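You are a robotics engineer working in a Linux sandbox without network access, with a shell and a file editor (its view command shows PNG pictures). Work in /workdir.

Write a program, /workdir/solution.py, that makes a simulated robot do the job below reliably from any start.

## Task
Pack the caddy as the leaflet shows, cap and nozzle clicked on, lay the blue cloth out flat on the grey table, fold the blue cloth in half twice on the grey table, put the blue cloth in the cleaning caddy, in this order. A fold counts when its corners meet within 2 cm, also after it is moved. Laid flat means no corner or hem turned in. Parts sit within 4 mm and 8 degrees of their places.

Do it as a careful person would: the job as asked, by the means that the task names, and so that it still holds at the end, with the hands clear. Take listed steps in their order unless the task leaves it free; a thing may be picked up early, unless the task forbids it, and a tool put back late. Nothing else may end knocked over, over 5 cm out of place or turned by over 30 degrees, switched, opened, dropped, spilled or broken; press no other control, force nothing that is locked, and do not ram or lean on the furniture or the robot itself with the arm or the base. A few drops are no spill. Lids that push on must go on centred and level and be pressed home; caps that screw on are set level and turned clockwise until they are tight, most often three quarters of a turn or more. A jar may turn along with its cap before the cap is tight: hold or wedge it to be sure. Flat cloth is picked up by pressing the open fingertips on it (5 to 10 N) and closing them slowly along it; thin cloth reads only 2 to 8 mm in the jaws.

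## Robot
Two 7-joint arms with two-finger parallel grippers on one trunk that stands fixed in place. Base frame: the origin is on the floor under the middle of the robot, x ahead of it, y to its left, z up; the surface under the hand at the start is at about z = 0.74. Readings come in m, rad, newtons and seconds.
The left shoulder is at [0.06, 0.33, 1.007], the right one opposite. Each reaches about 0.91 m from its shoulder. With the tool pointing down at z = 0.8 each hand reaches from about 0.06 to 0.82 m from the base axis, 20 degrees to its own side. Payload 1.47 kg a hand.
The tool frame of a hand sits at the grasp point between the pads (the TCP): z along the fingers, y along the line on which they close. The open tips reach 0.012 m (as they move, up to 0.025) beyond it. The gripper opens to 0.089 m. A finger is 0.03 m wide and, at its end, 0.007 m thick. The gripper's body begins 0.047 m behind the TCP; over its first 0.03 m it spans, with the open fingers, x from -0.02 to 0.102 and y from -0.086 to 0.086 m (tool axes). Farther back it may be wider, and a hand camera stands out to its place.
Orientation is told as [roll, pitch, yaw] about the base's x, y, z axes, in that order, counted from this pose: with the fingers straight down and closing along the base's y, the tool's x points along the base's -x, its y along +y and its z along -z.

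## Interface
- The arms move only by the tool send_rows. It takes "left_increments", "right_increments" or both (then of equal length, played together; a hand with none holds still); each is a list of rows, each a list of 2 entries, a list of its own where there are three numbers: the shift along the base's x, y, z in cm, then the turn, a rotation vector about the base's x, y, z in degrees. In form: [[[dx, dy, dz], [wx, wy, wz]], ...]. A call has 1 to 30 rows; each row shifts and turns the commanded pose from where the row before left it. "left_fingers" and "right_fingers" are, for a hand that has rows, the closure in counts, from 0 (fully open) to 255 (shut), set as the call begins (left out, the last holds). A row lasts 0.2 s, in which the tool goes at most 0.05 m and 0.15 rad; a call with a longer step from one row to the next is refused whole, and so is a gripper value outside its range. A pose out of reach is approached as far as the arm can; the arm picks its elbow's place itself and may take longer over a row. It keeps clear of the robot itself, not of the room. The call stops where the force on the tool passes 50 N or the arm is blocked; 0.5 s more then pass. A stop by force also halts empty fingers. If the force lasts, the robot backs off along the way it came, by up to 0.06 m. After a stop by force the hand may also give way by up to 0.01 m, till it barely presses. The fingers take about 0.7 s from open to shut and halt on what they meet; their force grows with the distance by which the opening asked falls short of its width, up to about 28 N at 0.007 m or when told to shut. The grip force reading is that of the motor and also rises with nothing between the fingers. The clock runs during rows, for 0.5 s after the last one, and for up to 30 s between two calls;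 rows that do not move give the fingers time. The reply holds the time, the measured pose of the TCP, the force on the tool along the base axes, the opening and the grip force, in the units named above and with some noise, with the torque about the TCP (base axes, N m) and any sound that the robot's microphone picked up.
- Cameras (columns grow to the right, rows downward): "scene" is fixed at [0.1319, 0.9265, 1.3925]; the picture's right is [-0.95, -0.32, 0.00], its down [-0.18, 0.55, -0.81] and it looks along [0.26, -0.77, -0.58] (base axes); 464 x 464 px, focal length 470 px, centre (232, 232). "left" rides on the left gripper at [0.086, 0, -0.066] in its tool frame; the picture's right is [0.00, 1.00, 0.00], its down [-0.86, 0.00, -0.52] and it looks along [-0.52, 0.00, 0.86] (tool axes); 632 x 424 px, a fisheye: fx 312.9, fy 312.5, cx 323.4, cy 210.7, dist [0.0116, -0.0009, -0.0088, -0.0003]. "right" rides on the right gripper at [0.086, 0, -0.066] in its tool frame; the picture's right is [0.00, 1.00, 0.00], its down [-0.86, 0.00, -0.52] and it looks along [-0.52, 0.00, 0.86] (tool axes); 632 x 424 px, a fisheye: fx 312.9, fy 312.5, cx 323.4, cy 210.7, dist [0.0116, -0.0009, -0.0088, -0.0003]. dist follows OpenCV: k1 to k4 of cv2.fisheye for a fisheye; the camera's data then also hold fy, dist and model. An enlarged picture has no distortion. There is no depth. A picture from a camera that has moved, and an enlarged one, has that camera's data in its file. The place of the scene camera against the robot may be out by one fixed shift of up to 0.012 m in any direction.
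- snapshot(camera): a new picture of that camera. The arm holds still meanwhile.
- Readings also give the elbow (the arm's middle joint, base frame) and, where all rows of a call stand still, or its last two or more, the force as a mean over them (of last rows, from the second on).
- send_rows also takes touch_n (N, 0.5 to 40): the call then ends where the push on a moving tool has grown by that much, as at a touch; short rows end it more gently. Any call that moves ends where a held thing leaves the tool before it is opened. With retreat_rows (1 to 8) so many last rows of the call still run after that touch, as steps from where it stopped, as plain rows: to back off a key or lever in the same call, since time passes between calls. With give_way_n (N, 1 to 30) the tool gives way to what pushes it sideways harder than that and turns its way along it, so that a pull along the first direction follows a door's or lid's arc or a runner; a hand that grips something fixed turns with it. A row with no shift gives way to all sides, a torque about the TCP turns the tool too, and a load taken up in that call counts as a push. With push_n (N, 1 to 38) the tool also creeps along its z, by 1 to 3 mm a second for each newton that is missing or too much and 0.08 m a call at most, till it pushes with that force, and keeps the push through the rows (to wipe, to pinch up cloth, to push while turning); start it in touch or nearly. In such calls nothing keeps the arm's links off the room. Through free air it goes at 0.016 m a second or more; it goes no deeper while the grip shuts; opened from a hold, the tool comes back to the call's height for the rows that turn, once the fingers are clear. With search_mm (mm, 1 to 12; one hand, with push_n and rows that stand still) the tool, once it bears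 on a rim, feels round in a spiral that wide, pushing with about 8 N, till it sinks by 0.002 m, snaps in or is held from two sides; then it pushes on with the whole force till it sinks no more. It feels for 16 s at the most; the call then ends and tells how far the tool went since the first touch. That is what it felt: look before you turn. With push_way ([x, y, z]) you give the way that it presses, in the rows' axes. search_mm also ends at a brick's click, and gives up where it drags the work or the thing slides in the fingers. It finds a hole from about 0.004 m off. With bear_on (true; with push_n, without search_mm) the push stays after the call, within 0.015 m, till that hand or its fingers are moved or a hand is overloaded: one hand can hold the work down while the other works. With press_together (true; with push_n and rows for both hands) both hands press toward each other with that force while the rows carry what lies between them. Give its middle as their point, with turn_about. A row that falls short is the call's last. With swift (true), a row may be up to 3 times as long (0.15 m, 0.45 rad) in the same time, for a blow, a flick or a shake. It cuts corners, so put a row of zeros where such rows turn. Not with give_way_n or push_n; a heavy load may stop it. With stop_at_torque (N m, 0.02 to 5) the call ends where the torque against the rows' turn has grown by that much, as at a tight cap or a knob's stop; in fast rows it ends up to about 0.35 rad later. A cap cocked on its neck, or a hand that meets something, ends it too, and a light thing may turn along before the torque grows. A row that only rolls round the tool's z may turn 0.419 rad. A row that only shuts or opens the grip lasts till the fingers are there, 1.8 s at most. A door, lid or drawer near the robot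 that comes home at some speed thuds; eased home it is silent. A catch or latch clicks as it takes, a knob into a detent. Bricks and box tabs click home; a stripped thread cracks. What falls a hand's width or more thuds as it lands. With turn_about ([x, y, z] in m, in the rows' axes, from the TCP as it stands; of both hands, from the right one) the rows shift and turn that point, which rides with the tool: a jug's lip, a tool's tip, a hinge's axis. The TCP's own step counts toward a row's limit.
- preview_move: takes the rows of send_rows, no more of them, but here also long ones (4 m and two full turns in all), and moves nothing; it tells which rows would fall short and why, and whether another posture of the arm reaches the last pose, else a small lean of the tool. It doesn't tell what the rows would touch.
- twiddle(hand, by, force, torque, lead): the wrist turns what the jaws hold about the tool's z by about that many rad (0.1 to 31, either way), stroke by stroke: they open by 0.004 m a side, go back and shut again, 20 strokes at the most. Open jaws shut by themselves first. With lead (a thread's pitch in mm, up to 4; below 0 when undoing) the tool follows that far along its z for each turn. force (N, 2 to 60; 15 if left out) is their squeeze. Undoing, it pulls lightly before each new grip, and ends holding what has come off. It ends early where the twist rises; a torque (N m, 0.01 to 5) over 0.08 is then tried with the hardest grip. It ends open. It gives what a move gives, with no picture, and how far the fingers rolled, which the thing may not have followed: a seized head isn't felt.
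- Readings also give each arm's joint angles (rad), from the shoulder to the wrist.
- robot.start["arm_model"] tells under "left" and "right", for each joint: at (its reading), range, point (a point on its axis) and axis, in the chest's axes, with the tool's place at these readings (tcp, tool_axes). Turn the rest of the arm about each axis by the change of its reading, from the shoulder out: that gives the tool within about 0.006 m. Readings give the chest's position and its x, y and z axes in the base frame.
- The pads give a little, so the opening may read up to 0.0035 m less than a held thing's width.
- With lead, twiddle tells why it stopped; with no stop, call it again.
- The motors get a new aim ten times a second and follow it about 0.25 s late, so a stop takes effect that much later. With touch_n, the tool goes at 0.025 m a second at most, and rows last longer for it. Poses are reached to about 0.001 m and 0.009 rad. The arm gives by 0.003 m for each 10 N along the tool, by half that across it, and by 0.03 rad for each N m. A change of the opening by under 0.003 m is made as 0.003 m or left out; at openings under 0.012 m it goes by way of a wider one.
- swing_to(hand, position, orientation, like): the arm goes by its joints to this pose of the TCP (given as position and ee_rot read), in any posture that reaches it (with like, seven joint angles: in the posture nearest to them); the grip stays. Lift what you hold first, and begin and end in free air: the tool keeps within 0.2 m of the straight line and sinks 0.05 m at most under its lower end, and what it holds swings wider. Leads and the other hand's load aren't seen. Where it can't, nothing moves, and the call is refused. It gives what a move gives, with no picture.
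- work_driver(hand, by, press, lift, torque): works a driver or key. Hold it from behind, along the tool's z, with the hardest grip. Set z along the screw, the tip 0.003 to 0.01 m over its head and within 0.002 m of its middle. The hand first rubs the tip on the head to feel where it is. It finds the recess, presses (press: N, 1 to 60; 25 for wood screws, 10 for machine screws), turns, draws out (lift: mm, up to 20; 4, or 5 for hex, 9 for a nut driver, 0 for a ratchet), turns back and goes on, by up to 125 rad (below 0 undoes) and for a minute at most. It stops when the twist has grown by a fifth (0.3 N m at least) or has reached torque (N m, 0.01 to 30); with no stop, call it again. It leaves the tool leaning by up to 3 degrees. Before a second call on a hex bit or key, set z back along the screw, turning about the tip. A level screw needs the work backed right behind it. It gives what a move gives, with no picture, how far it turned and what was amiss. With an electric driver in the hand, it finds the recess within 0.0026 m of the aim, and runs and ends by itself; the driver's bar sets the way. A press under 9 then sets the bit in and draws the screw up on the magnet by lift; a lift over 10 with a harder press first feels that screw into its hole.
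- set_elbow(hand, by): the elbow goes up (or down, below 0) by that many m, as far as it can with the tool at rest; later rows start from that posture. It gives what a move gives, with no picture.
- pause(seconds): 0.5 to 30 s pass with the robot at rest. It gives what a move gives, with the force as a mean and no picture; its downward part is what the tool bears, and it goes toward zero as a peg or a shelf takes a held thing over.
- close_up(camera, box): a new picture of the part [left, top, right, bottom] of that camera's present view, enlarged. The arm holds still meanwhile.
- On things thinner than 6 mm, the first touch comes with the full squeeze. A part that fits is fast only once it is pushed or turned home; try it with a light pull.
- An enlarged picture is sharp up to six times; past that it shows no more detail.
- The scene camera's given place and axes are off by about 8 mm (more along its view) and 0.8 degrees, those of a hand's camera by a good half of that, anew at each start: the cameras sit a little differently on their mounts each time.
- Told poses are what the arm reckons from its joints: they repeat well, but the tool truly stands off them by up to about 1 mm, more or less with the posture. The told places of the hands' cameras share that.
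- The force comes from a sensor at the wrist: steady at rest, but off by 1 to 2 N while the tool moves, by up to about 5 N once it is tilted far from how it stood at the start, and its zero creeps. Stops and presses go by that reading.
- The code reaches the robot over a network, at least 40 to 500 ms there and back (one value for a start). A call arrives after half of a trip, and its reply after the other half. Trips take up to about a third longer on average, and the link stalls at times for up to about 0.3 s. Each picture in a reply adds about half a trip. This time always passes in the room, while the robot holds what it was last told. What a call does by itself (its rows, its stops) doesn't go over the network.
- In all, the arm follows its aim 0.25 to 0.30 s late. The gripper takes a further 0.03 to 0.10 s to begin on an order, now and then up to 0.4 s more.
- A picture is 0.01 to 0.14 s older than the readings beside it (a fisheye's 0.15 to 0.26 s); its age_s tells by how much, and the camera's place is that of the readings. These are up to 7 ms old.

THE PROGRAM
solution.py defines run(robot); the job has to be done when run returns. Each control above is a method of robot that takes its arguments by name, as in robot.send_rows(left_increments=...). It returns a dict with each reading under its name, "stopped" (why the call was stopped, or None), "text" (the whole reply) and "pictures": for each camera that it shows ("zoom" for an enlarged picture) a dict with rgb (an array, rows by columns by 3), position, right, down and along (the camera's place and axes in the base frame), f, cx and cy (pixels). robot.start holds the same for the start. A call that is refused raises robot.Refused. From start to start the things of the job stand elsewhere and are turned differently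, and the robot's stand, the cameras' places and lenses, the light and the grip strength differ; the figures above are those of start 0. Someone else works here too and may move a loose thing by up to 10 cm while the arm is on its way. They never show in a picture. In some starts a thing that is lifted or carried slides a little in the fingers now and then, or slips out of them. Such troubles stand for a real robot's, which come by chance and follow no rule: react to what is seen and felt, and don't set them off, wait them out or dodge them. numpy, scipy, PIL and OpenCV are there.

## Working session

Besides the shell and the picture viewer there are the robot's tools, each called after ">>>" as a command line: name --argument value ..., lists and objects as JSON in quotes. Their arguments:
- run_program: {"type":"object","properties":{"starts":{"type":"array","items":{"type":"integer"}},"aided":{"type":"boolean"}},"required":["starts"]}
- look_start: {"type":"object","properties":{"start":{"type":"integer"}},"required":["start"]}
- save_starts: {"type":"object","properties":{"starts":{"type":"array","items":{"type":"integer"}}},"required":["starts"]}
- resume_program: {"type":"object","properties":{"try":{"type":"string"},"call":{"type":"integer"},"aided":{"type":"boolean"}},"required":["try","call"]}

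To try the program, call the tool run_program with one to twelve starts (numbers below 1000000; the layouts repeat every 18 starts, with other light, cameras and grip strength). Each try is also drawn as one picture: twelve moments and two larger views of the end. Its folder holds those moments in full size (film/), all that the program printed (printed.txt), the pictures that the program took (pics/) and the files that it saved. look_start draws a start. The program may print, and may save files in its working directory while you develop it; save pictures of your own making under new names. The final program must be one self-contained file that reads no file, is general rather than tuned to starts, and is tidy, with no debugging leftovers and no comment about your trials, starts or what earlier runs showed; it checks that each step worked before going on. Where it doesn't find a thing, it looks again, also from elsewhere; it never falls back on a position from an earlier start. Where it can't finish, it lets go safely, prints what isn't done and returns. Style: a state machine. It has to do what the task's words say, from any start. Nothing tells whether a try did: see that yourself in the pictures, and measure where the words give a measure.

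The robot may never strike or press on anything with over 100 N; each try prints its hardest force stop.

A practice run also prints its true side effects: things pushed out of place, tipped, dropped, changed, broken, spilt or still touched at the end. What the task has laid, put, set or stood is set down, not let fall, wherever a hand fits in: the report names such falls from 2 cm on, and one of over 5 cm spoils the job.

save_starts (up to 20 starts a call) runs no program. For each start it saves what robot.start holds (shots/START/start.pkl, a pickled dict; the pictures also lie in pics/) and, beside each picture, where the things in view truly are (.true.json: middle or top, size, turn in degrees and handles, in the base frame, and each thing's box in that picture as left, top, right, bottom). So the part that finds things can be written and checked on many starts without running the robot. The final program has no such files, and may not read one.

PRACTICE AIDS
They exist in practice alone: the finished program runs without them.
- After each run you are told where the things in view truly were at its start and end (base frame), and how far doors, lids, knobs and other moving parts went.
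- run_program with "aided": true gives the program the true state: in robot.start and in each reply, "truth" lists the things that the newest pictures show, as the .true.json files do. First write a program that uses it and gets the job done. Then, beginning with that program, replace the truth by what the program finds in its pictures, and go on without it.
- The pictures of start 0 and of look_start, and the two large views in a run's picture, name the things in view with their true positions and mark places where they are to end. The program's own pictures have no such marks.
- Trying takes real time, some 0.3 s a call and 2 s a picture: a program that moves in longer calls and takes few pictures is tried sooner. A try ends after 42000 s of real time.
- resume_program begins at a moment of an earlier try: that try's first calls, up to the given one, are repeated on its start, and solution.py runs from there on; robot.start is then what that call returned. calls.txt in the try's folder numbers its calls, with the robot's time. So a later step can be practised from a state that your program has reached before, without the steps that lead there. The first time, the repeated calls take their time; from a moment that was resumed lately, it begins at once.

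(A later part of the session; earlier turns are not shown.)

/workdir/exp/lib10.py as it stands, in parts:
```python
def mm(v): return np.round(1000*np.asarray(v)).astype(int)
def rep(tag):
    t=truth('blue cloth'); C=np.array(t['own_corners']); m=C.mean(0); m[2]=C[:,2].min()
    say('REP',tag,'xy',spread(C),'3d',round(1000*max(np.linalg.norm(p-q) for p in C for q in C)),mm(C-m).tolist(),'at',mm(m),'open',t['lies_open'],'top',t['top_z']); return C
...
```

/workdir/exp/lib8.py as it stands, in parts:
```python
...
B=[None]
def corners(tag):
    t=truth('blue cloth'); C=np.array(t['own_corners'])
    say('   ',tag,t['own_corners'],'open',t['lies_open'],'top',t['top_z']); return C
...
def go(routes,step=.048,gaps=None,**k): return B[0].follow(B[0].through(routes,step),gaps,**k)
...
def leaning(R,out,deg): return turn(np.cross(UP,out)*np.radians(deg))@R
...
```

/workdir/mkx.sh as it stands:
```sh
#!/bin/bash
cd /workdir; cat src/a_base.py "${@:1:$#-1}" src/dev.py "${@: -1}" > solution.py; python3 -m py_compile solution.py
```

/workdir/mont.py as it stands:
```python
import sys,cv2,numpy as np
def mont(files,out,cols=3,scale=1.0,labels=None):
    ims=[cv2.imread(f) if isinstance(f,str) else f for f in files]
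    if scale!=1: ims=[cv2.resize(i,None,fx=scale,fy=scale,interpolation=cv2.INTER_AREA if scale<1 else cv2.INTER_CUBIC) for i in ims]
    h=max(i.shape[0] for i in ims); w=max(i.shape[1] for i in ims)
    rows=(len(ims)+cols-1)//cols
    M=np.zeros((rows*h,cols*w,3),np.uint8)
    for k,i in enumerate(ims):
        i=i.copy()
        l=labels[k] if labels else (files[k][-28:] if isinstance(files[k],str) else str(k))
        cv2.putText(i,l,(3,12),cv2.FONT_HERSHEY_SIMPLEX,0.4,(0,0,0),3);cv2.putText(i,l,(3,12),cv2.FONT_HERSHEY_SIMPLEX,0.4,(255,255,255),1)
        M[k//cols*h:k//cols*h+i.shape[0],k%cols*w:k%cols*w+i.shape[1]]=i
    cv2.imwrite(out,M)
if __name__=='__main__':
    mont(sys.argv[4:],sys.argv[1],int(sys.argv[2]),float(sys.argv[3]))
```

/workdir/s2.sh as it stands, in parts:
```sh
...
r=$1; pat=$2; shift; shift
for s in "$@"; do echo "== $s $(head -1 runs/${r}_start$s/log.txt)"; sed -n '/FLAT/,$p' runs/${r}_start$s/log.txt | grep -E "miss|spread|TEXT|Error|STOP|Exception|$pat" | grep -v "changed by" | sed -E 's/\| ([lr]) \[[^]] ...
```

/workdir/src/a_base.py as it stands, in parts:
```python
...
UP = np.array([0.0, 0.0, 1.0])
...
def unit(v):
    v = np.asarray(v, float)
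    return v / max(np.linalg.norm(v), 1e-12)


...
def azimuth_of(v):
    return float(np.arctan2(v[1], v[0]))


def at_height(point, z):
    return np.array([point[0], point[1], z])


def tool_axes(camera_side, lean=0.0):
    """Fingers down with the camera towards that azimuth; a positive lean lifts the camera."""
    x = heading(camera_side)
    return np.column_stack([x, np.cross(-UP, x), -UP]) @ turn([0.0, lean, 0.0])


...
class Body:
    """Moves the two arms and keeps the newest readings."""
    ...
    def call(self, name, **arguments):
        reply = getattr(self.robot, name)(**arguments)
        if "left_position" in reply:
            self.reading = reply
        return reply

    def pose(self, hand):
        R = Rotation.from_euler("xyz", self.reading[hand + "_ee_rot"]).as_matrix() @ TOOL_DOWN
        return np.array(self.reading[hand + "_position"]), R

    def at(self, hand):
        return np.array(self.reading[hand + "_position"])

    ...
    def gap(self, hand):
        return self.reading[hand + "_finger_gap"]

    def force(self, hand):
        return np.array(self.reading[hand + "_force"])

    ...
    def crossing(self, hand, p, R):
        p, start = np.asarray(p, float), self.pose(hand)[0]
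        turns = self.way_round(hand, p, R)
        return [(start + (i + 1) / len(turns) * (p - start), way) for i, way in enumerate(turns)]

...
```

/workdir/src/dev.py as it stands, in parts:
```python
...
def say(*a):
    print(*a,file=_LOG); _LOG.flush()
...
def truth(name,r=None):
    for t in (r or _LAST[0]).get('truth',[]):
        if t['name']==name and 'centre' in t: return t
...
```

View /workdir/v/m1.png

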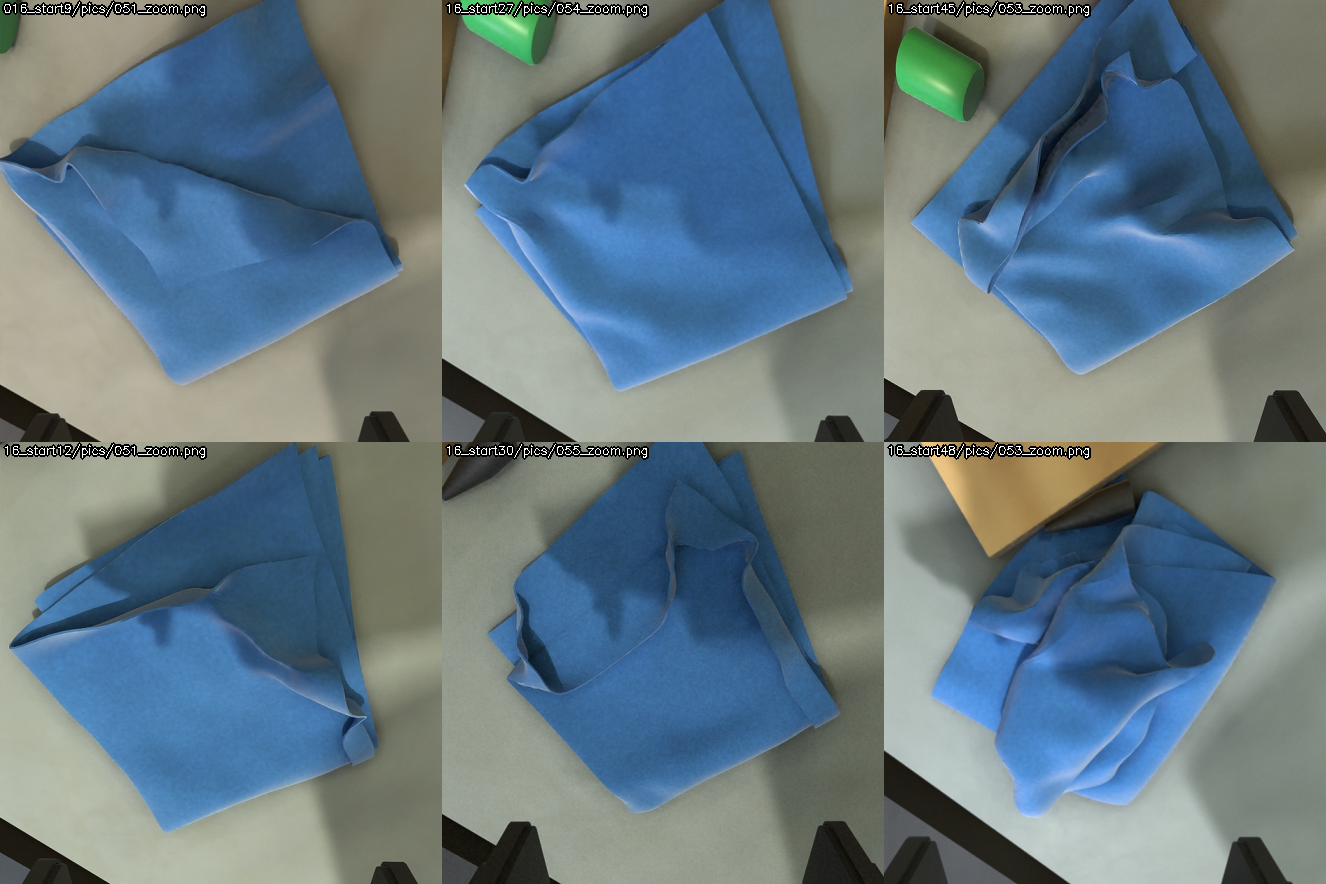

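```bash
cd /workdir
for r in 011 012 013; do for d in runs/${r}_start*; do if grep -q FOLD2 $d/log.txt; then echo "== $d $(head -1 $d/log.txt | cut -c1-60)"; sed -n '/miss1/,/spread2/p' $d/log.txt | grep -E "miss1|hang \[|FOLD2|shut" | sed -E 's/\| ([lr]) \[[^]]*\] F\[[^]]*\]/\1/g; s/real=[0-9]+ //; s/([^0-9])0\./\1./g; s/, / /g; s/\] \[/|/g; s/ +/ /g' | cut -c1-125; fi; done; done | grep -A4 -E "011.*\(2,|012|013.*'M'" | grep -v '^--' | head -130
```

```text
miss1 [-.012 . .004|-.02 .002 .002]
#26 t=63.8 shut l gap .0032 gf 4 r gap .0122 gf 27
 hang [[.27 .074 1.109|.277 .094 .776|.357 .071 .741|.386 .108 .888]] open .1 top 1.112
 FOLD2 [[.342 .079 .741|.268 .03 .744|.37 .075 .741|.408 -.017 .752]] open .29 top .787
== runs/011_start16 layout 16 (2, 0.06, 2)
miss1 [ .013 -.007 -.001| .002 -.016 -.001]
#26 t=64.1 shut l gap .0076 gf 8 r gap .0076 gf 22
 hang [[.292 .101 .759|.303 .083 .77|.304 .081 .755|.307 .099 .757]] open .08 top .935
 FOLD2 [[.292 .079 .741|.304 .023 .741|.301 .041 .741|.305 .077 .741]] open .27 top .766
== runs/011_start25 layout 7 (2, 0.04, 2)
miss1 [ .006 -.006 -.002|-.001 -.017 -.002]
#26 t=58.0 shut l gap .0029 gf 6 r gap .0031 gf 4
 hang [[.291 .079 .756|.308 .076 .761|.421 -.018 .742|.394 .112 .743]] open .14 top .933
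 FOLD2 [[.286 .05 .741|.308 .037 .741|.42 -.042 .741|.442 .106 .744]] open .31 top .789
== runs/011_start27 layout 9 (2, 0.05, 1)
miss1 [ .003 -.006 -.002| .001 -.018 -.002]
#25 t=69.8 shut r gap .0020 gf 27
 hang [[.3 .144 .755|.309 .08 .763|.398 -.048 .741|.367 .135 .75]] open .21 top .933
 FOLD2 [[.295 .089 .771|.311 .025 .744|.408 -.083 .741|.355 .116 .747]] open .25 top .787
== runs/011_start34 layout 16 (2, 0.06, 1)
miss1 [ .008 -.008 -.001| .002 -.015 -.001]
#25 t=65.5 shut r gap .0036 gf 9
 hang [[.281 .159 .792|.308 .098 .761|.286 .09 .744|.292 .142 .789]] open .09 top .94
 FOLD2 [[.267 .047 .742|.313 .02 .741|.29 .019 .741|.28 .048 .743]] open .24 top .786
== runs/011_start63 layout 9 (1, 0.012, 0)
miss1 [-.016 .005 .007|-.028 -.005 -.003]
#26 t=78.4 shut l gap .0137 gf 28 r gap .0019 gf 28
 hang [[.289 .089 1.11|.334 .083 .76|.404 .114 .741|.4 .159 .956]] open .09 top 1.115
 FOLD2 [[.391 .092 .746|.347 .03 .741|.437 .155 .741|.451 -.013 .751]] open .27 top .783
== runs/011_start7 layout 7 (2, 0.04, 1)
miss1 [ .004 -.006 -.002| . -.018 -.002]
#25 t=68.8 shut r gap .0025 gf 4
 hang [[.303 .1 .75|.31 .06 .76|.398 -.073 .744|.373 .119 .748]] open .21 top .931
 FOLD2 [[.284 .059 .75|.309 .045 .747|.401 -.085 .741|.374 .117 .75]] open .27 top .788
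== runs/011_start9 layout 9 (2, 0.05, 2)
miss1 [ .001 -.009 -.002| .001 -.021 -.001]
#26 t=62.6 shut l gap .0022 gf 28 r gap .0040 gf 4
 hang [[.299 .131 .757|.316 .102 .761|.443 .009 .741|.439 .166 .749]] open .15 top .933
 FOLD2 [[.287 .077 .741|.316 .034 .741|.462 -.025 .741|.481 .146 .748]] open .32 top .786
== runs/012_start12 layout 12 (1, 0.05, 3, 1, 'K1', 0.07, 8, 1)
miss1 [ 6. -10.| 8. -10.]
#22 t=57.2 shut l gap .0000 gf 22 r gap .0029 gf 13
 hang [[.31 -.086 .961|.334 -.128 .755|.324 -.098 .766|.296 -.075 .996]] open .12 top 1.112
 FOLD2 [[.349 -.153 .749|.239 -.15 .741|.249 -.078 .756|.327 -.133 .762]] open .2 top .794
== runs/012_start15 layout 15 (1, 0.06, 3, 1, 'K5', 0.06, 12, 1)
miss1 [ 9. -13.| 9. -11.]
#22 t=58.9 shut l gap .0125 gf 28 r gap .0131 gf 28
 hang [[.357 .035 1.089|.366 .021 .772|.378 .061 .78|.358 .033 1.101]] open .06 top 1.12
 FOLD2 [[.355 .023 .759|.275 -.001 .741|.3 .053 .747|.345 .024 .752]] open .25 top .777
 FOLD2 [[.355 .023 .759|.275 -.001 .741|.3 .053 .747|.345 .024 .752]] open .25 top .777
== runs/012_start16 layout 16 (1, 0.05, 10, 1, 'K5', 0.07, 4, 4)
miss1 [ 6. -8.| 11. -14.]
#22 t=57.6 shut l gap .0000 gf 23 r gap .0040 gf 28
 hang [[.314 -.083 .967|.34 -.125 .745|.342 -.064 .746|.304 -.06 1.001]] open .11 top 1.115
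 FOLD2 [[.298 -.112 .759|.218 -.133 .741|.233 -.049 .741|.284 -.1 .753]] open .24 top .795
== runs/012_start25 layout 7 (0, 0.05, 5, 1, 'K3', 0.06, 0, 1)
miss1 [ 3. -10.| 12. -18.]
#22 t=56.8 shut l gap .0000 gf 22 r gap .0000 gf 22
 hang [[.465 .099 .741|.415 -.244 .743|.427 -.261 .741|.468 .088 .743]] open .51 top .757
 FOLD2 [[.465 .099 .741|.415 -.244 .743|.427 -.261 .741|.468 .088 .743]] open .51 top .757
== runs/012_start27 layout 9 (0, 0.06, 0, 1, 'K1', 0.06, 8, 4)
miss1 [ 6. -7.| 8. -19.]
#22 t=61.5 shut l gap .0043 gf 28 r gap .0000 gf 21
 hang [[.353 .058 1.136|.317 .069 .787|.352 .103 .785|.358 .087 1.134]] open .08 top 1.136
 FOLD2 [[.281 .124 .741|.289 .103 .741|.318 .128 .741|.3 .168 .742]] open .27 top .781
== runs/012_start30 layout 12 (0, 0.05, 8, 4, 'K3', 0.08, 0, 1)
miss1 [ 38. -15.| 44. -41.]
#25 t=69.8 shut l gap .0020 gf 28 r gap .0023 gf 5
 hang [[.359 .045 .989|.352 -.127 .741|.367 .09 .757|.338 .092 1.11]] open .13 top 1.113
 FOLD2 [[.351 -.052 .742|.252 -.104 .742|.276 .097 .741|.252 -.001 .744]] open .35 top .794
== runs/012_start34 layout 16 (0, 0.06, 5, 4, 'K1', 0.06, 4, 1)
miss1 [13. -5.| 13. -15.]
#25 t=67.2 shut l gap .0065 gf 11 r gap .0047 gf 28
 hang [[.332 .005 1.041|.352 -.098 .76|.346 -.056 .78|.36 .055 1.102]] open .08 top 1.116
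 FOLD2 [[.347 -.074 .747|.261 -.118 .75|.296 -.053 .741|.324 -.042 .741]] open .23 top .798
== runs/012_start43 layout 7 (1, 0.05, 5, 4, 'K5', 0.06, 8, 4)
miss1 [ 3. -8.| 8. -16.]
#25 t=66.8 shut l gap .0000 gf 23 r gap .0047 gf 6
 hang [[.32 -.113 .952|.335 -.161 .755|.342 -.117 .753|.323 -.104 .977]] open .1 top 1.109
 FOLD2 [[.34 -.127 .748|.217 -.166 .741|.251 -.09 .741|.334 -.122 .753]] open .19 top .823
== runs/012_start45 layout 9 (1, 0.06, 5, 1, 'K3', 0.088, 0, 1)
miss1 [10. -6.| 12. -17.]
#22 t=68.9 shut l gap .0000 gf 22 r gap .0053 gf 4
 hang [[.355 -.152 .931|.379 -.151 .747|.371 -.049 .761|.336 -.054 .988]] open .12 top 1.107
 FOLD2 [[.37 -.147 .752|.247 -.177 .745|.305 -.038 .741|.4 -.088 .774]] open .24 top .79
== runs/012_start52 layout 16 (1, 0.045, 3, 3, 'K3', 0.07, 0, 1)
miss1 [ 5. -11.| 8. -14.]
#24 t=62.9 shut l gap .0052 gf 5 r gap .0064 gf 9
 hang [[.358 .047 1.097|.328 .066 .784|.369 .092 .782|.36 .054 1.128]] open .06 top 1.128
 FOLD2 [[.305 .102 .742|.291 .081 .741|.312 .112 .747|.311 .112 .749]] open .27 top .797
== runs/012_start7 layout 7 (1, 0.05, 0, 1, 'K3', 0.08, 0, 1)
miss1 [ 8. -8.| 14. -16.]
#22 t=63.3 shut l gap .0123 gf 25 r gap .0137 gf 23
 hang [[.345 -.029 1.008|.317 -.177 .754|.367 .022 .772|.357 .013 1.101]] open .1 top 1.121
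 FOLD2 [[.297 -.108 .745|.2 -.142 .741|.288 .021 .741|.323 -.031 .742]] open .29 top .789
 FOLD2 [[.297 -.108 .745|.2 -.142 .741|.288 .021 .741|.323 -.031 .742]] open .29 top .789
== runs/012_start9 layout 9 (1, 0.05, 0, 4, 'K5', 0.06, 8, 1)
miss1 [ 4. -4.| 43. -13.]
#25 t=68.8 shut l gap .0000 gf 0 r gap .0061 gf 10
 hang [[.32 -.084 .978|.339 -.077 .763|.396 -.065 .759|.312 -.084 .995]] open .1 top 1.113
 FOLD2 [[.339 -.105 .775|.23 -.084 .745|.272 -.048 .741|.317 -.114 .769]] open .19 top .813
== runs/013_start12 layout 12 ('M', 0.06, 1, 0.0)
miss1 [ -2. -23. .| 6. -23. .]
#22 t=62.9 shut l gap .0043 gf 28 r gap .0125 gf 26
 hang [[.325 .144 .758|.364 .125 .78|.452 .096 .741|.398 .109 .741]] open .1 top .937
 FOLD2 [[.317 .05 .741|.374 -.004 .752|.465 .085 .741|.408 .055 .741]] open .33 top .777
== runs/013_start15 layout 15 ('M', 0.06, -1, 0)
miss1 [ 7. -17. .| 11. -14. .]
#22 t=59.4 shut l gap .0038 gf 28 r gap .0077 gf 27
 hang [[.479 .105 .751|.467 .1 .755|.483 .096 .759|.488 .107 .785]] open .07 top .934
 FOLD2 [[.474 .036 .741|.459 .027 .741|.482 .005 .742|.488 .006 .741]] open .28 top .768
== runs/013_start30 layout 12 ('M', 0.07, 1, 0)
miss1 [ 5. -8. -2.| 5. -12. 3.]
#22 t=69.7 shut l gap .0108 gf 28 r gap .0137 gf 27
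 hang [[.343 .146 .756|.325 .131 .777|.455 .056 .742|.442 .189 .741]] open .13 top .938
 FOLD2 [[.351 .06 .741|.317 .021 .746|.466 .006 .741|.493 .112 .741]] open .32 top .787
== runs/013_start33 layout 15 ('M', 0.07, -1, 0)
miss1 [ 2. -13. 3.| 11. -12. .]
#22 t=72.1 shut l gap .0135 gf 28 r gap .0045 gf 10
 hang [[.406 .149 .741|.414 .108 .748|.453 .086 .755|.46 .117 .774]] open .09 top .946
 FOLD2 [[.398 .063 .741|.415 .04 .741|.468 .01 .741|.468 .024 .742]] open .28 top .768
== runs/013_start48 layout 12 ('M', 0.08, 1, 0)
miss1 [ 12. -43. .| 5. -23. .]
#22 t=67.4 shut l gap .0125 gf 25 r gap .0048 gf 8
 hang [[.333 .144 .762|.34 .127 .8|.337 .124 .778|.335 .124 .785]] open .07 top .952
 FOLD2 [[.335 .069 .741|.331 -.024 .741|.34 .026 .741|.322 .048 .741]] open .29 top .779
== runs/013_start51 layout 15 ('M', 0.07, -1, 0.01)
miss1 [ 9. -16. .| 11. -12. .]
#22 t=51.2 shut l gap .0136 gf 28 r gap .0120 gf 26
 hang [[.337 .131 .741|.314 .034 .741|.471 .099 .757|.47 .105 .779]] open .12 top .942
```

```bash
cd /workdir; grep -n -B3 -A3 "FOLD1" runs/016_start33/log.txt | cut -c1-170; sed -n 14,22p runs/016_start33/calls.txt | cut -c1-150
cat > exp/rlib.py <<'E'
def resume(robot):
    b=B[0]=Body(robot); _LAST[0]=robot.start; return b
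def tip_pic(h,half=90,dy=0):
    B[0].call('close_up',camera=h,box=[323-half,300-half+dy,323+half,300+half+dy])
def two(tag,idx):
    C=np.array(truth('blue cloth')['own_corners']); say(tag,'t=%.1f'%B[0].reading['time_s'],*[mm(C[i]-[0,0,.74]) for i in idx],'top',mm(truth('blue cloth')['top_z']-.74),*['%s %s g%d Fz%.1f'%(h[0],mm(B[0].at(h)-[0,0,.74]),1000*B[0].gap(h),B[0].force(h)[2]) for h in WATCH]); return C
WATCH=['left']
E
cat > exp/r3.py <<'E'
def experiment(robot):
    b=resume(robot); h='left'; C=two('start',range(4))
    e=unit(at_height(C[0]+C[3]-C[1]-C[2],0)); o=np.cross(e,UP); g=.06; lean=5
    inn=g/2-.007-.022*np.sin(np.radians(lean)); P=C[0]-.022*o-inn*e; R=leaning(tool_axes(azimuth_of(o)),e,lean)
    go({'right':[([.4,-.25,.95],None)],h:[(at_height(b.at(h),.86),None)]+b.crossing(h,at_height(P,.84),R)},gaps={h:g})
    go({h:[(at_height(P,.775),None)]}); go({h:[(at_height(P,.760),None)]},.005,touch_n=1.5); two('touch',(0,3)); tip_pic(h,110)
    for k,(i,u) in enumerate([(.009,0),(.004,.004),(.004,.004),(.004,.004),(.004,.004),(.005,.003),(.006,-.006),(.006,-.006)]):
        go({h:[(b.at(h)-i*e+u*UP,None)]}); two('step%d'%k,(0,3)); tip_pic(h,110)
    go({h:[(b.at(h)+.022*e,None)]*3},gaps={h:.0}); two('shut',(0,3)); tip_pic(h,110)
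    go({h:[(b.at(h)+.04*UP,None)]},.02); two('lift',(0,3)); tip_pic(h,110)
E
./mkx.sh exp/lib8.py exp/lib10.py exp/rlib.py exp/r3.py
```

```text
14-#16 t=48.0 real=387 over | l [0.3788, 0.1124, 0.8445] F[-0.1, -0.4, -0.1] gap 0.0025 gf 27 | r [0.3784, -0.1927, 0.8455] F[0.0, 0.6, 0.0] gap 0.0025 gf 28
15-    over [[0.49, 0.147, 0.741], [0.489, -0.2, 0.741], [0.38, -0.207, 0.821], [0.39, 0.119, 0.81]] open 0.55 top 0.839
16-    held [[0.496, 0.15, 0.741], [0.489, -0.197, 0.741], [0.451, -0.193, 0.786], [0.461, 0.132, 0.776]] open 0.49 top 0.804
17:    FOLD1 [[0.496, 0.15, 0.741], [0.489, -0.197, 0.741], [0.495, -0.204, 0.742], [0.491, 0.142, 0.743]] open 0.5 top 0.752
18-miss1 [-5 -8  2] [ 6 -7  1]
19-#22 t=61.4 real=456 pressed | l [0.3491, 0.1251, 0.7625] F[-0.1, 0.4, 0.4] gap 0.0648 gf 0 | r [0.4747, 0.1237, 0.7623] F[-0.1, -0.2, 0.1] gap 0.0648 gf 0
20-#23 t=62.5 real=469 step | l [0.35, 0.1188, 0.7646] F[-0.1, 3.8, 5.5] gap 0.0495 gf 3 | r [0.4747, 0.1168, 0.764] F[-0.7, 1.3, 2.9] gap 0.0493 gf 1
14 40.3 s send_rows
15 43.6 s send_rows
16 48.0 s send_rows
17 50.0 s send_rows
18 51.9 s send_rows
19 55.8 s send_rows
20 58.7 s send_rows
21 59.9 s send_rows
22 61.4 s send_rows
```

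>>> resume_program --try "016_start33" --call 18 --aided true

```text
start 33: the program ran to its end; ended at 78 s after 24 calls; force stops 0; side effects: cc cloth is still touched; picture: runs/017_start33/film.png
truly, at the start (base frame, m): cleaning caddy middle [0.44, -0.427, 0.755], turned -82.0 degrees; screen spray middle [0.369, 0.281, 0.811], turned -76.0 degrees; keyboard brush middle [0.488, 0.251, 0.802], turned -96.0 degrees; air blower middle [0.643, 0.229, 0.805], turned 50.0 degrees; spray cap middle [0.438, 0.325, 0.754], turned 174.0 degrees; blower nozzle middle [0.42, 0.223, 0.764], turned -133.0 degrees; blue cloth middle [0.462, 0.008, 0.76], its own corners [[0.506, 0.095, 0.741], [0.416, 0.042, 0.741], [0.382, -0.106, 0.741], [0.585, 0.013, 0.744]], 27% lying open; grey table top [0.595, -0.085, 0.74], turned 90.0 degrees; cleaning caddy top [0.404, -0.432, 0.745], turned -82.0 degrees; parts board middle [0.488, 0.251, 0.753], turned -96.0 degrees
truly, at the end (base frame, m): cleaning caddy middle [0.44, -0.427, 0.755], turned -82.0 degrees; screen spray middle [0.369, 0.281, 0.811], turned -76.0 degrees; keyboard brush middle [0.488, 0.251, 0.802], turned -96.0 degrees; air blower middle [0.643, 0.229, 0.805], turned 50.0 degrees; spray cap middle [0.438, 0.325, 0.754], turned 174.0 degrees; blower nozzle middle [0.42, 0.223, 0.764], turned -133.0 degrees; blue cloth middle [0.412, -0.03, 0.745], its own corners [[0.494, 0.135, 0.762], [0.489, -0.198, 0.741], [0.494, -0.205, 0.742], [0.487, 0.111, 0.793]], 50% lying open; grey table top [0.595, -0.085, 0.74], turned 90.0 degrees; cleaning caddy top [0.404, -0.432, 0.745], turned -82.0 degrees; parts board middle [0.488, 0.251, 0.753], turned -96.0 degrees; caddy leaflet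 middle [0.875, -0.091, 0.873], turned -91.0 degrees
```

```bash
cd /workdir; cat runs/017_start33/log.txt | cut -c1-200; python3 mont.py v/m1.png 4 0.5 $(ls runs/017_start33/pics/*zoom.png)
```

```text
start t=51.9 [496 150   1] [ 489 -197    1] [ 495 -204    2] [491 142   3] top 12 l [500 126  99] g49 Fz-0.4
   #3 send_rows STOP stopped in row 4 (left hand): the force on the tool changed by as much as was asked; the commanded pose now li
touch t=59.2 [496 150   1] [491 142   3] top 12 l [474 128  24] g59 Fz0.5
step0 t=60.9 [497 147   1] [492 141   3] top 12 l [474 120  24] g59 Fz-0.3
step1 t=62.6 [498 144   5] [493 138   5] top 12 l [474 116  28] g59 Fz-0.4
step2 t=64.4 [497 141   7] [492 135   7] top 16 l [474 112  32] g59 Fz-0.3
step3 t=66.1 [497 136  12] [492 132  10] top 21 l [473 107  36] g59 Fz-0.4
step4 t=67.8 [498 130  17] [491 129  17] top 26 l [474 104  41] g59 Fz-0.4
step5 t=69.5 [496 125  20] [491 125  21] top 26 l [474  99  43] g59 Fz-0.3
step6 t=71.3 [495 119  16] [488 119  16] top 26 l [473  93  37] g59 Fz0.0
step7 t=73.0 [495 115   7] [489 113  10] top 23 l [474  87  31] g59 Fz-0.1
shut t=75.2 [494 115   3] [488 111  14] top 22 l [473 109  31] g10 Fz0.1
lift t=77.4 [494 135  22] [487 111  53] top 60 l [474 109  71] g10 Fz-0.1
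```

View /workdir/v/m1.png

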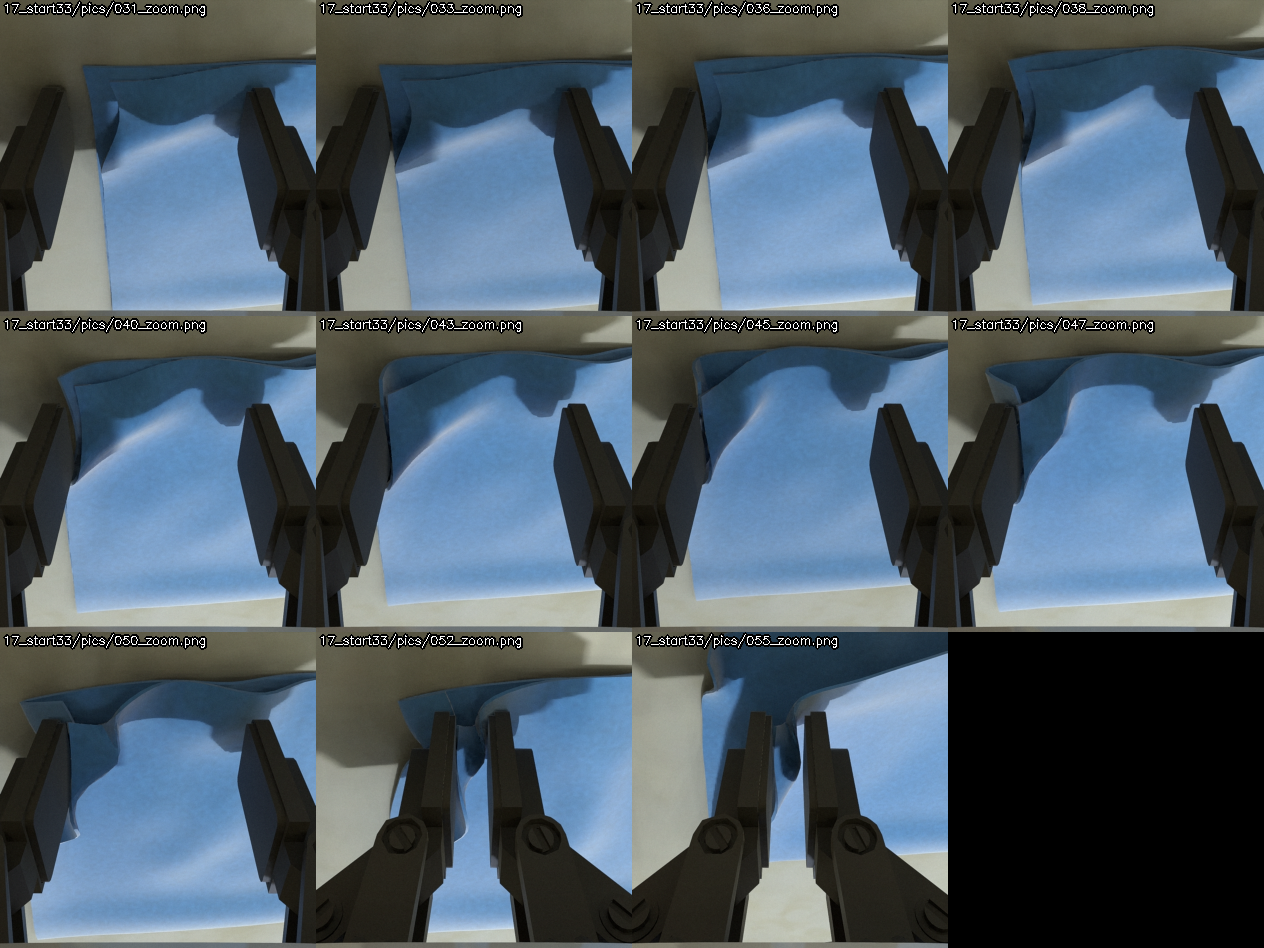

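```bash
cd /workdir
cat >> exp/rlib.py <<'E'
def tip_len(g): return .0255-.0544+np.sqrt(.055**2-(g/2-.008)**2)
def tcp_for(tip,R,g,side):
    """TCP that puts the pad's lower edge of the finger on that side (unit vector) at tip"""
    y=R[:,1]*np.sign(R[:,1]@side); return tip-R[:,2]*tip_len(g)-y*g/2
def tip_of(h,side):
    p,R=B[0].pose(h); g=B[0].gap(h); y=R[:,1]*np.sign(R[:,1]@side); return p+R[:,2]*tip_len(g)+y*g/2
def soft_pinch(hem,out,cam,g=.046,lean=5,stack=.004,final=.006,pic=None,off=.006):
    """hem: {hand: point on outermost hem}"""
    b=B[0]; hs=list(hem); R={h:leaning(tool_axes(azimuth_of(cam[h])),out,lean) for h in hs}
    P={h:tcp_for(at_height(hem[h]+off*out,.7406),R[h],g,out) for h in hs}
    go({h:b.crossing(h,P[h]+.06*UP,R[h]) for h in hs},gaps={h:g for h in hs})
    go({h:[(P[h]+.008*UP,None)] for h in hs})
    for h in hs: go({h:[(P[h]-.006*UP,None)]},.005,touch_n=1.5)
    z={h:tip_of(h,out)[2] for h in hs}; anchor={h:tip_of(h,-out) for h in hs}; say('touch z',mm(np.array(list(z.values()))*10-7.4))
    if pic: pic('touch')
    for gk,up in((g-.012,0),(g-.024,0),(g-.033,.002),(final,.003)):
        T={h:tcp_for(anchor[h],R[h],gk,-out) for h in hs}
        for h in hs: T[h][2]=tcp_for(at_height(anchor[h],z[h]+up),R[h],gk,out)[2]
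        go({h:[(T[h],None)] for h in hs},gaps={h:gk for h in hs})
        if pic: pic('g%d'%(1000*gk))
    return anchor
E
cat > exp/r4.py <<'E'
def experiment(robot):
    b=resume(robot); h='right'; WATCH[:]=[h]; C=two('start',range(4))
    def pic(tag): two(tag,range(4)); tip_pic(h,200,-90)
    A_,B_=(C[1]+C[2])/2,(C[0]+C[3])/2; e=unit(at_height(A_-B_,0)); o=np.cross(UP,e)
    go({'left':[(at_height(b.at('left'),.9),None),([.42,.36,1.0],None)],h:[(at_height(b.at(h),.86),None)]})
    hem=A_+e*abs((C[1]-C[2])@e)/2-.085*o
    anchor=soft_pinch({h:hem},e,{h:o},pic=lambda t:two(t,range(4)))[h]; pic('pinched')
    dep=(A_-anchor)@e; P=b.at(h); R=b.pose(h)[1]; lat=(anchor-A_)@o
    A=at_height(B_+dep*e+lat*o,P[2]); H=.175-dep-.015; arc=lambda s,z:(at_height(P+s*(A-P),P[2]+z),None)
    go({h:[arc(.02,.02),arc(.2,.75*H),arc(.5,H)]},.025); pic('top')
    go({h:[arc(.8,.62*H),arc(.95,.03)]},.025); pic('over'); C=corners('over')
    T=at_height((C[0]+C[3])/2+(dep+.003)*e+lat*o,.750)
    go({h:[(tcp_for(T,R,b.gap(h),e),None)]},.02); pic('down')
    for g in(.018,.030,.042): go({h:[(tcp_for(T,R,g,e),None)]},gaps={h:g})
    pic('open')
    for t,z in((.005,.006),(.011,.011),(.019,.013),(.029,.010),(.040,.003),(.052,.003)):
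        go({h:[(tcp_for(T-t*e+z*UP,R,.042,e),None)]}); pic('w%d'%(1000*t))
    go({h:[(b.at(h)+.05*UP,None)]}); pic('end'); rep('FOLD2')
E
./mkx.sh exp/lib8.py exp/lib10.py exp/rlib.py exp/r4.py
```

```text
(no output)
```

>>> resume_program --try "016_start33" --call 18 --aided true

```text
start 33: the program ran to its end; ended at 94 s after 33 calls; force stops 0; side effects: none; picture: runs/018_start33/film.png
truly, at the start (base frame, m): cleaning caddy middle [0.44, -0.427, 0.755], turned -82.0 degrees; screen spray middle [0.369, 0.281, 0.811], turned -76.0 degrees; keyboard brush middle [0.488, 0.251, 0.802], turned -96.0 degrees; air blower middle [0.643, 0.229, 0.805], turned 50.0 degrees; spray cap middle [0.438, 0.325, 0.754], turned 174.0 degrees; blower nozzle middle [0.42, 0.223, 0.764], turned -133.0 degrees; blue cloth middle [0.462, 0.008, 0.76], its own corners [[0.506, 0.095, 0.741], [0.416, 0.042, 0.741], [0.382, -0.106, 0.741], [0.585, 0.013, 0.744]], 27% lying open; grey table top [0.595, -0.085, 0.74], turned 90.0 degrees; cleaning caddy top [0.404, -0.432, 0.745], turned -82.0 degrees; parts board middle [0.488, 0.251, 0.753], turned -96.0 degrees
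truly, at the end (base frame, m): cleaning caddy middle [0.44, -0.427, 0.755], turned -82.0 degrees; screen spray middle [0.369, 0.281, 0.811], turned -76.0 degrees; keyboard brush middle [0.488, 0.251, 0.802], turned -96.0 degrees; air blower middle [0.643, 0.229, 0.805], turned 50.0 degrees; spray cap middle [0.438, 0.325, 0.754], turned 174.0 degrees; blower nozzle middle [0.421, 0.223, 0.764], turned -84.0 degrees; blue cloth middle [0.411, -0.009, 0.744], its own corners [[0.496, 0.15, 0.741], [0.49, -0.193, 0.741], [0.455, 0.022, 0.751], [0.491, 0.142, 0.743]], 45% lying open; parts board middle [0.488, 0.251, 0.753], turned -96.0 degrees
```

```bash
cd /workdir; cat runs/018_start33/log.txt | sed -E 's/ +/ /g; s/\[ /[/g' | cut -c1-200; python3 mont.py v/m1.png 4 0.5 $(ls runs/018_start33/pics/*zoom.png)
```

```text
start t=51.9 [496 150 1] [489 -197 1] [495 -204 2] [491 142 3] top 12 r [499 -178 100] g49 Fz-0.1
 #4 send_rows STOP stopped in row 4 (right hand): the force on the tool changed by as much as was asked; the commanded pose now l
touch z [-4]
touch t=61.9 [496 150 1] [489 -197 1] [495 -204 2] [491 142 3] top 12 r [407 -188 25] g45 Fz0.7
g34 t=63.0 [496 150 1] [487 -195 1] [492 -202 3] [491 142 3] top 15 r [406 -183 26] g33 Fz0.2
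g22 t=64.8 [496 150 1] [487 -190 1] [492 -197 4] [491 142 3] top 15 r [407 -176 26] g22 Fz0.3
g12 t=66.5 [496 150 1] [485 -190 1] [489 -201 3] [491 142 3] top 19 r [407 -172 28] g12 Fz0.1
g6 t=68.1 [496 150 1] [489 -191 1] [485 -202 1] [491 142 3] top 20 r [407 -168 29] g6 Fz-0.3
pinched t=68.1 [496 150 1] [489 -191 1] [485 -202 1] [491 142 3] top 20 r [407 -168 29] g6 Fz-0.3
 #10 send_rows STOP stopped in row 3 (right hand): the held thing left the tool; the commanded pose is now the measured one
top t=70.0 [496 150 1] [491 -192 1] [470 -195 36] [491 142 3] top 63 r [406 -147 73] g6 Fz-0.3
over t=73.9 [496 150 1] [490 -193 1] [455 22 11] [491 142 3] top 35 r [407 96 59] g6 Fz0.1
 over [[0.496, 0.15, 0.741], [0.49, -0.193, 0.741], [0.455, 0.022, 0.751], [0.491, 0.142, 0.743]] open 0.45 top 0.775
down t=75.9 [496 150 1] [490 -193 1] [455 22 11] [491 142 3] top 35 r [409 107 36] g6 Fz0.4
open t=81.0 [496 150 1] [490 -193 1] [455 22 11] [491 142 3] top 35 r [408 125 35] g42 Fz0.2
w5 t=82.7 [496 150 1] [490 -193 1] [455 22 11] [491 142 3] top 35 r [408 131 44] g42 Fz-0.3
w11 t=84.5 [496 150 1] [490 -193 1] [455 22 11] [491 142 3] top 35 r [408 136 46] g42 Fz-0.1
w19 t=86.2 [496 150 1] [490 -193 1] [455 22 11] [491 142 3] top 35 r [409 144 50] g42 Fz0.2
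w29 t=87.9 [496 150 1] [490 -193 1] [455 22 11] [491 142 3] top 35 r [408 155 46] g42 Fz-0.1
w40 t=89.7 [496 150 1] [490 -193 1] [455 22 11] [491 142 3] top 35 r [408 165 39] g42 Fz-0.1
w52 t=91.3 [496 150 1] [490 -193 1] [455 22 11] [491 142 3] top 35 r [408 177 39] g42 Fz0.0
end t=93.4 [496 150 1] [490 -193 1] [455 22 11] [491 142 3] top 35 r [408 177 90] g42 Fz0.5
REP FOLD2 xy 343 3d 343 [[13, 120, 0], [7, -223, 0], [-28, -8, 10], [8, 112, 2]] at [483 30 741] open 0.45 top 0.775
```

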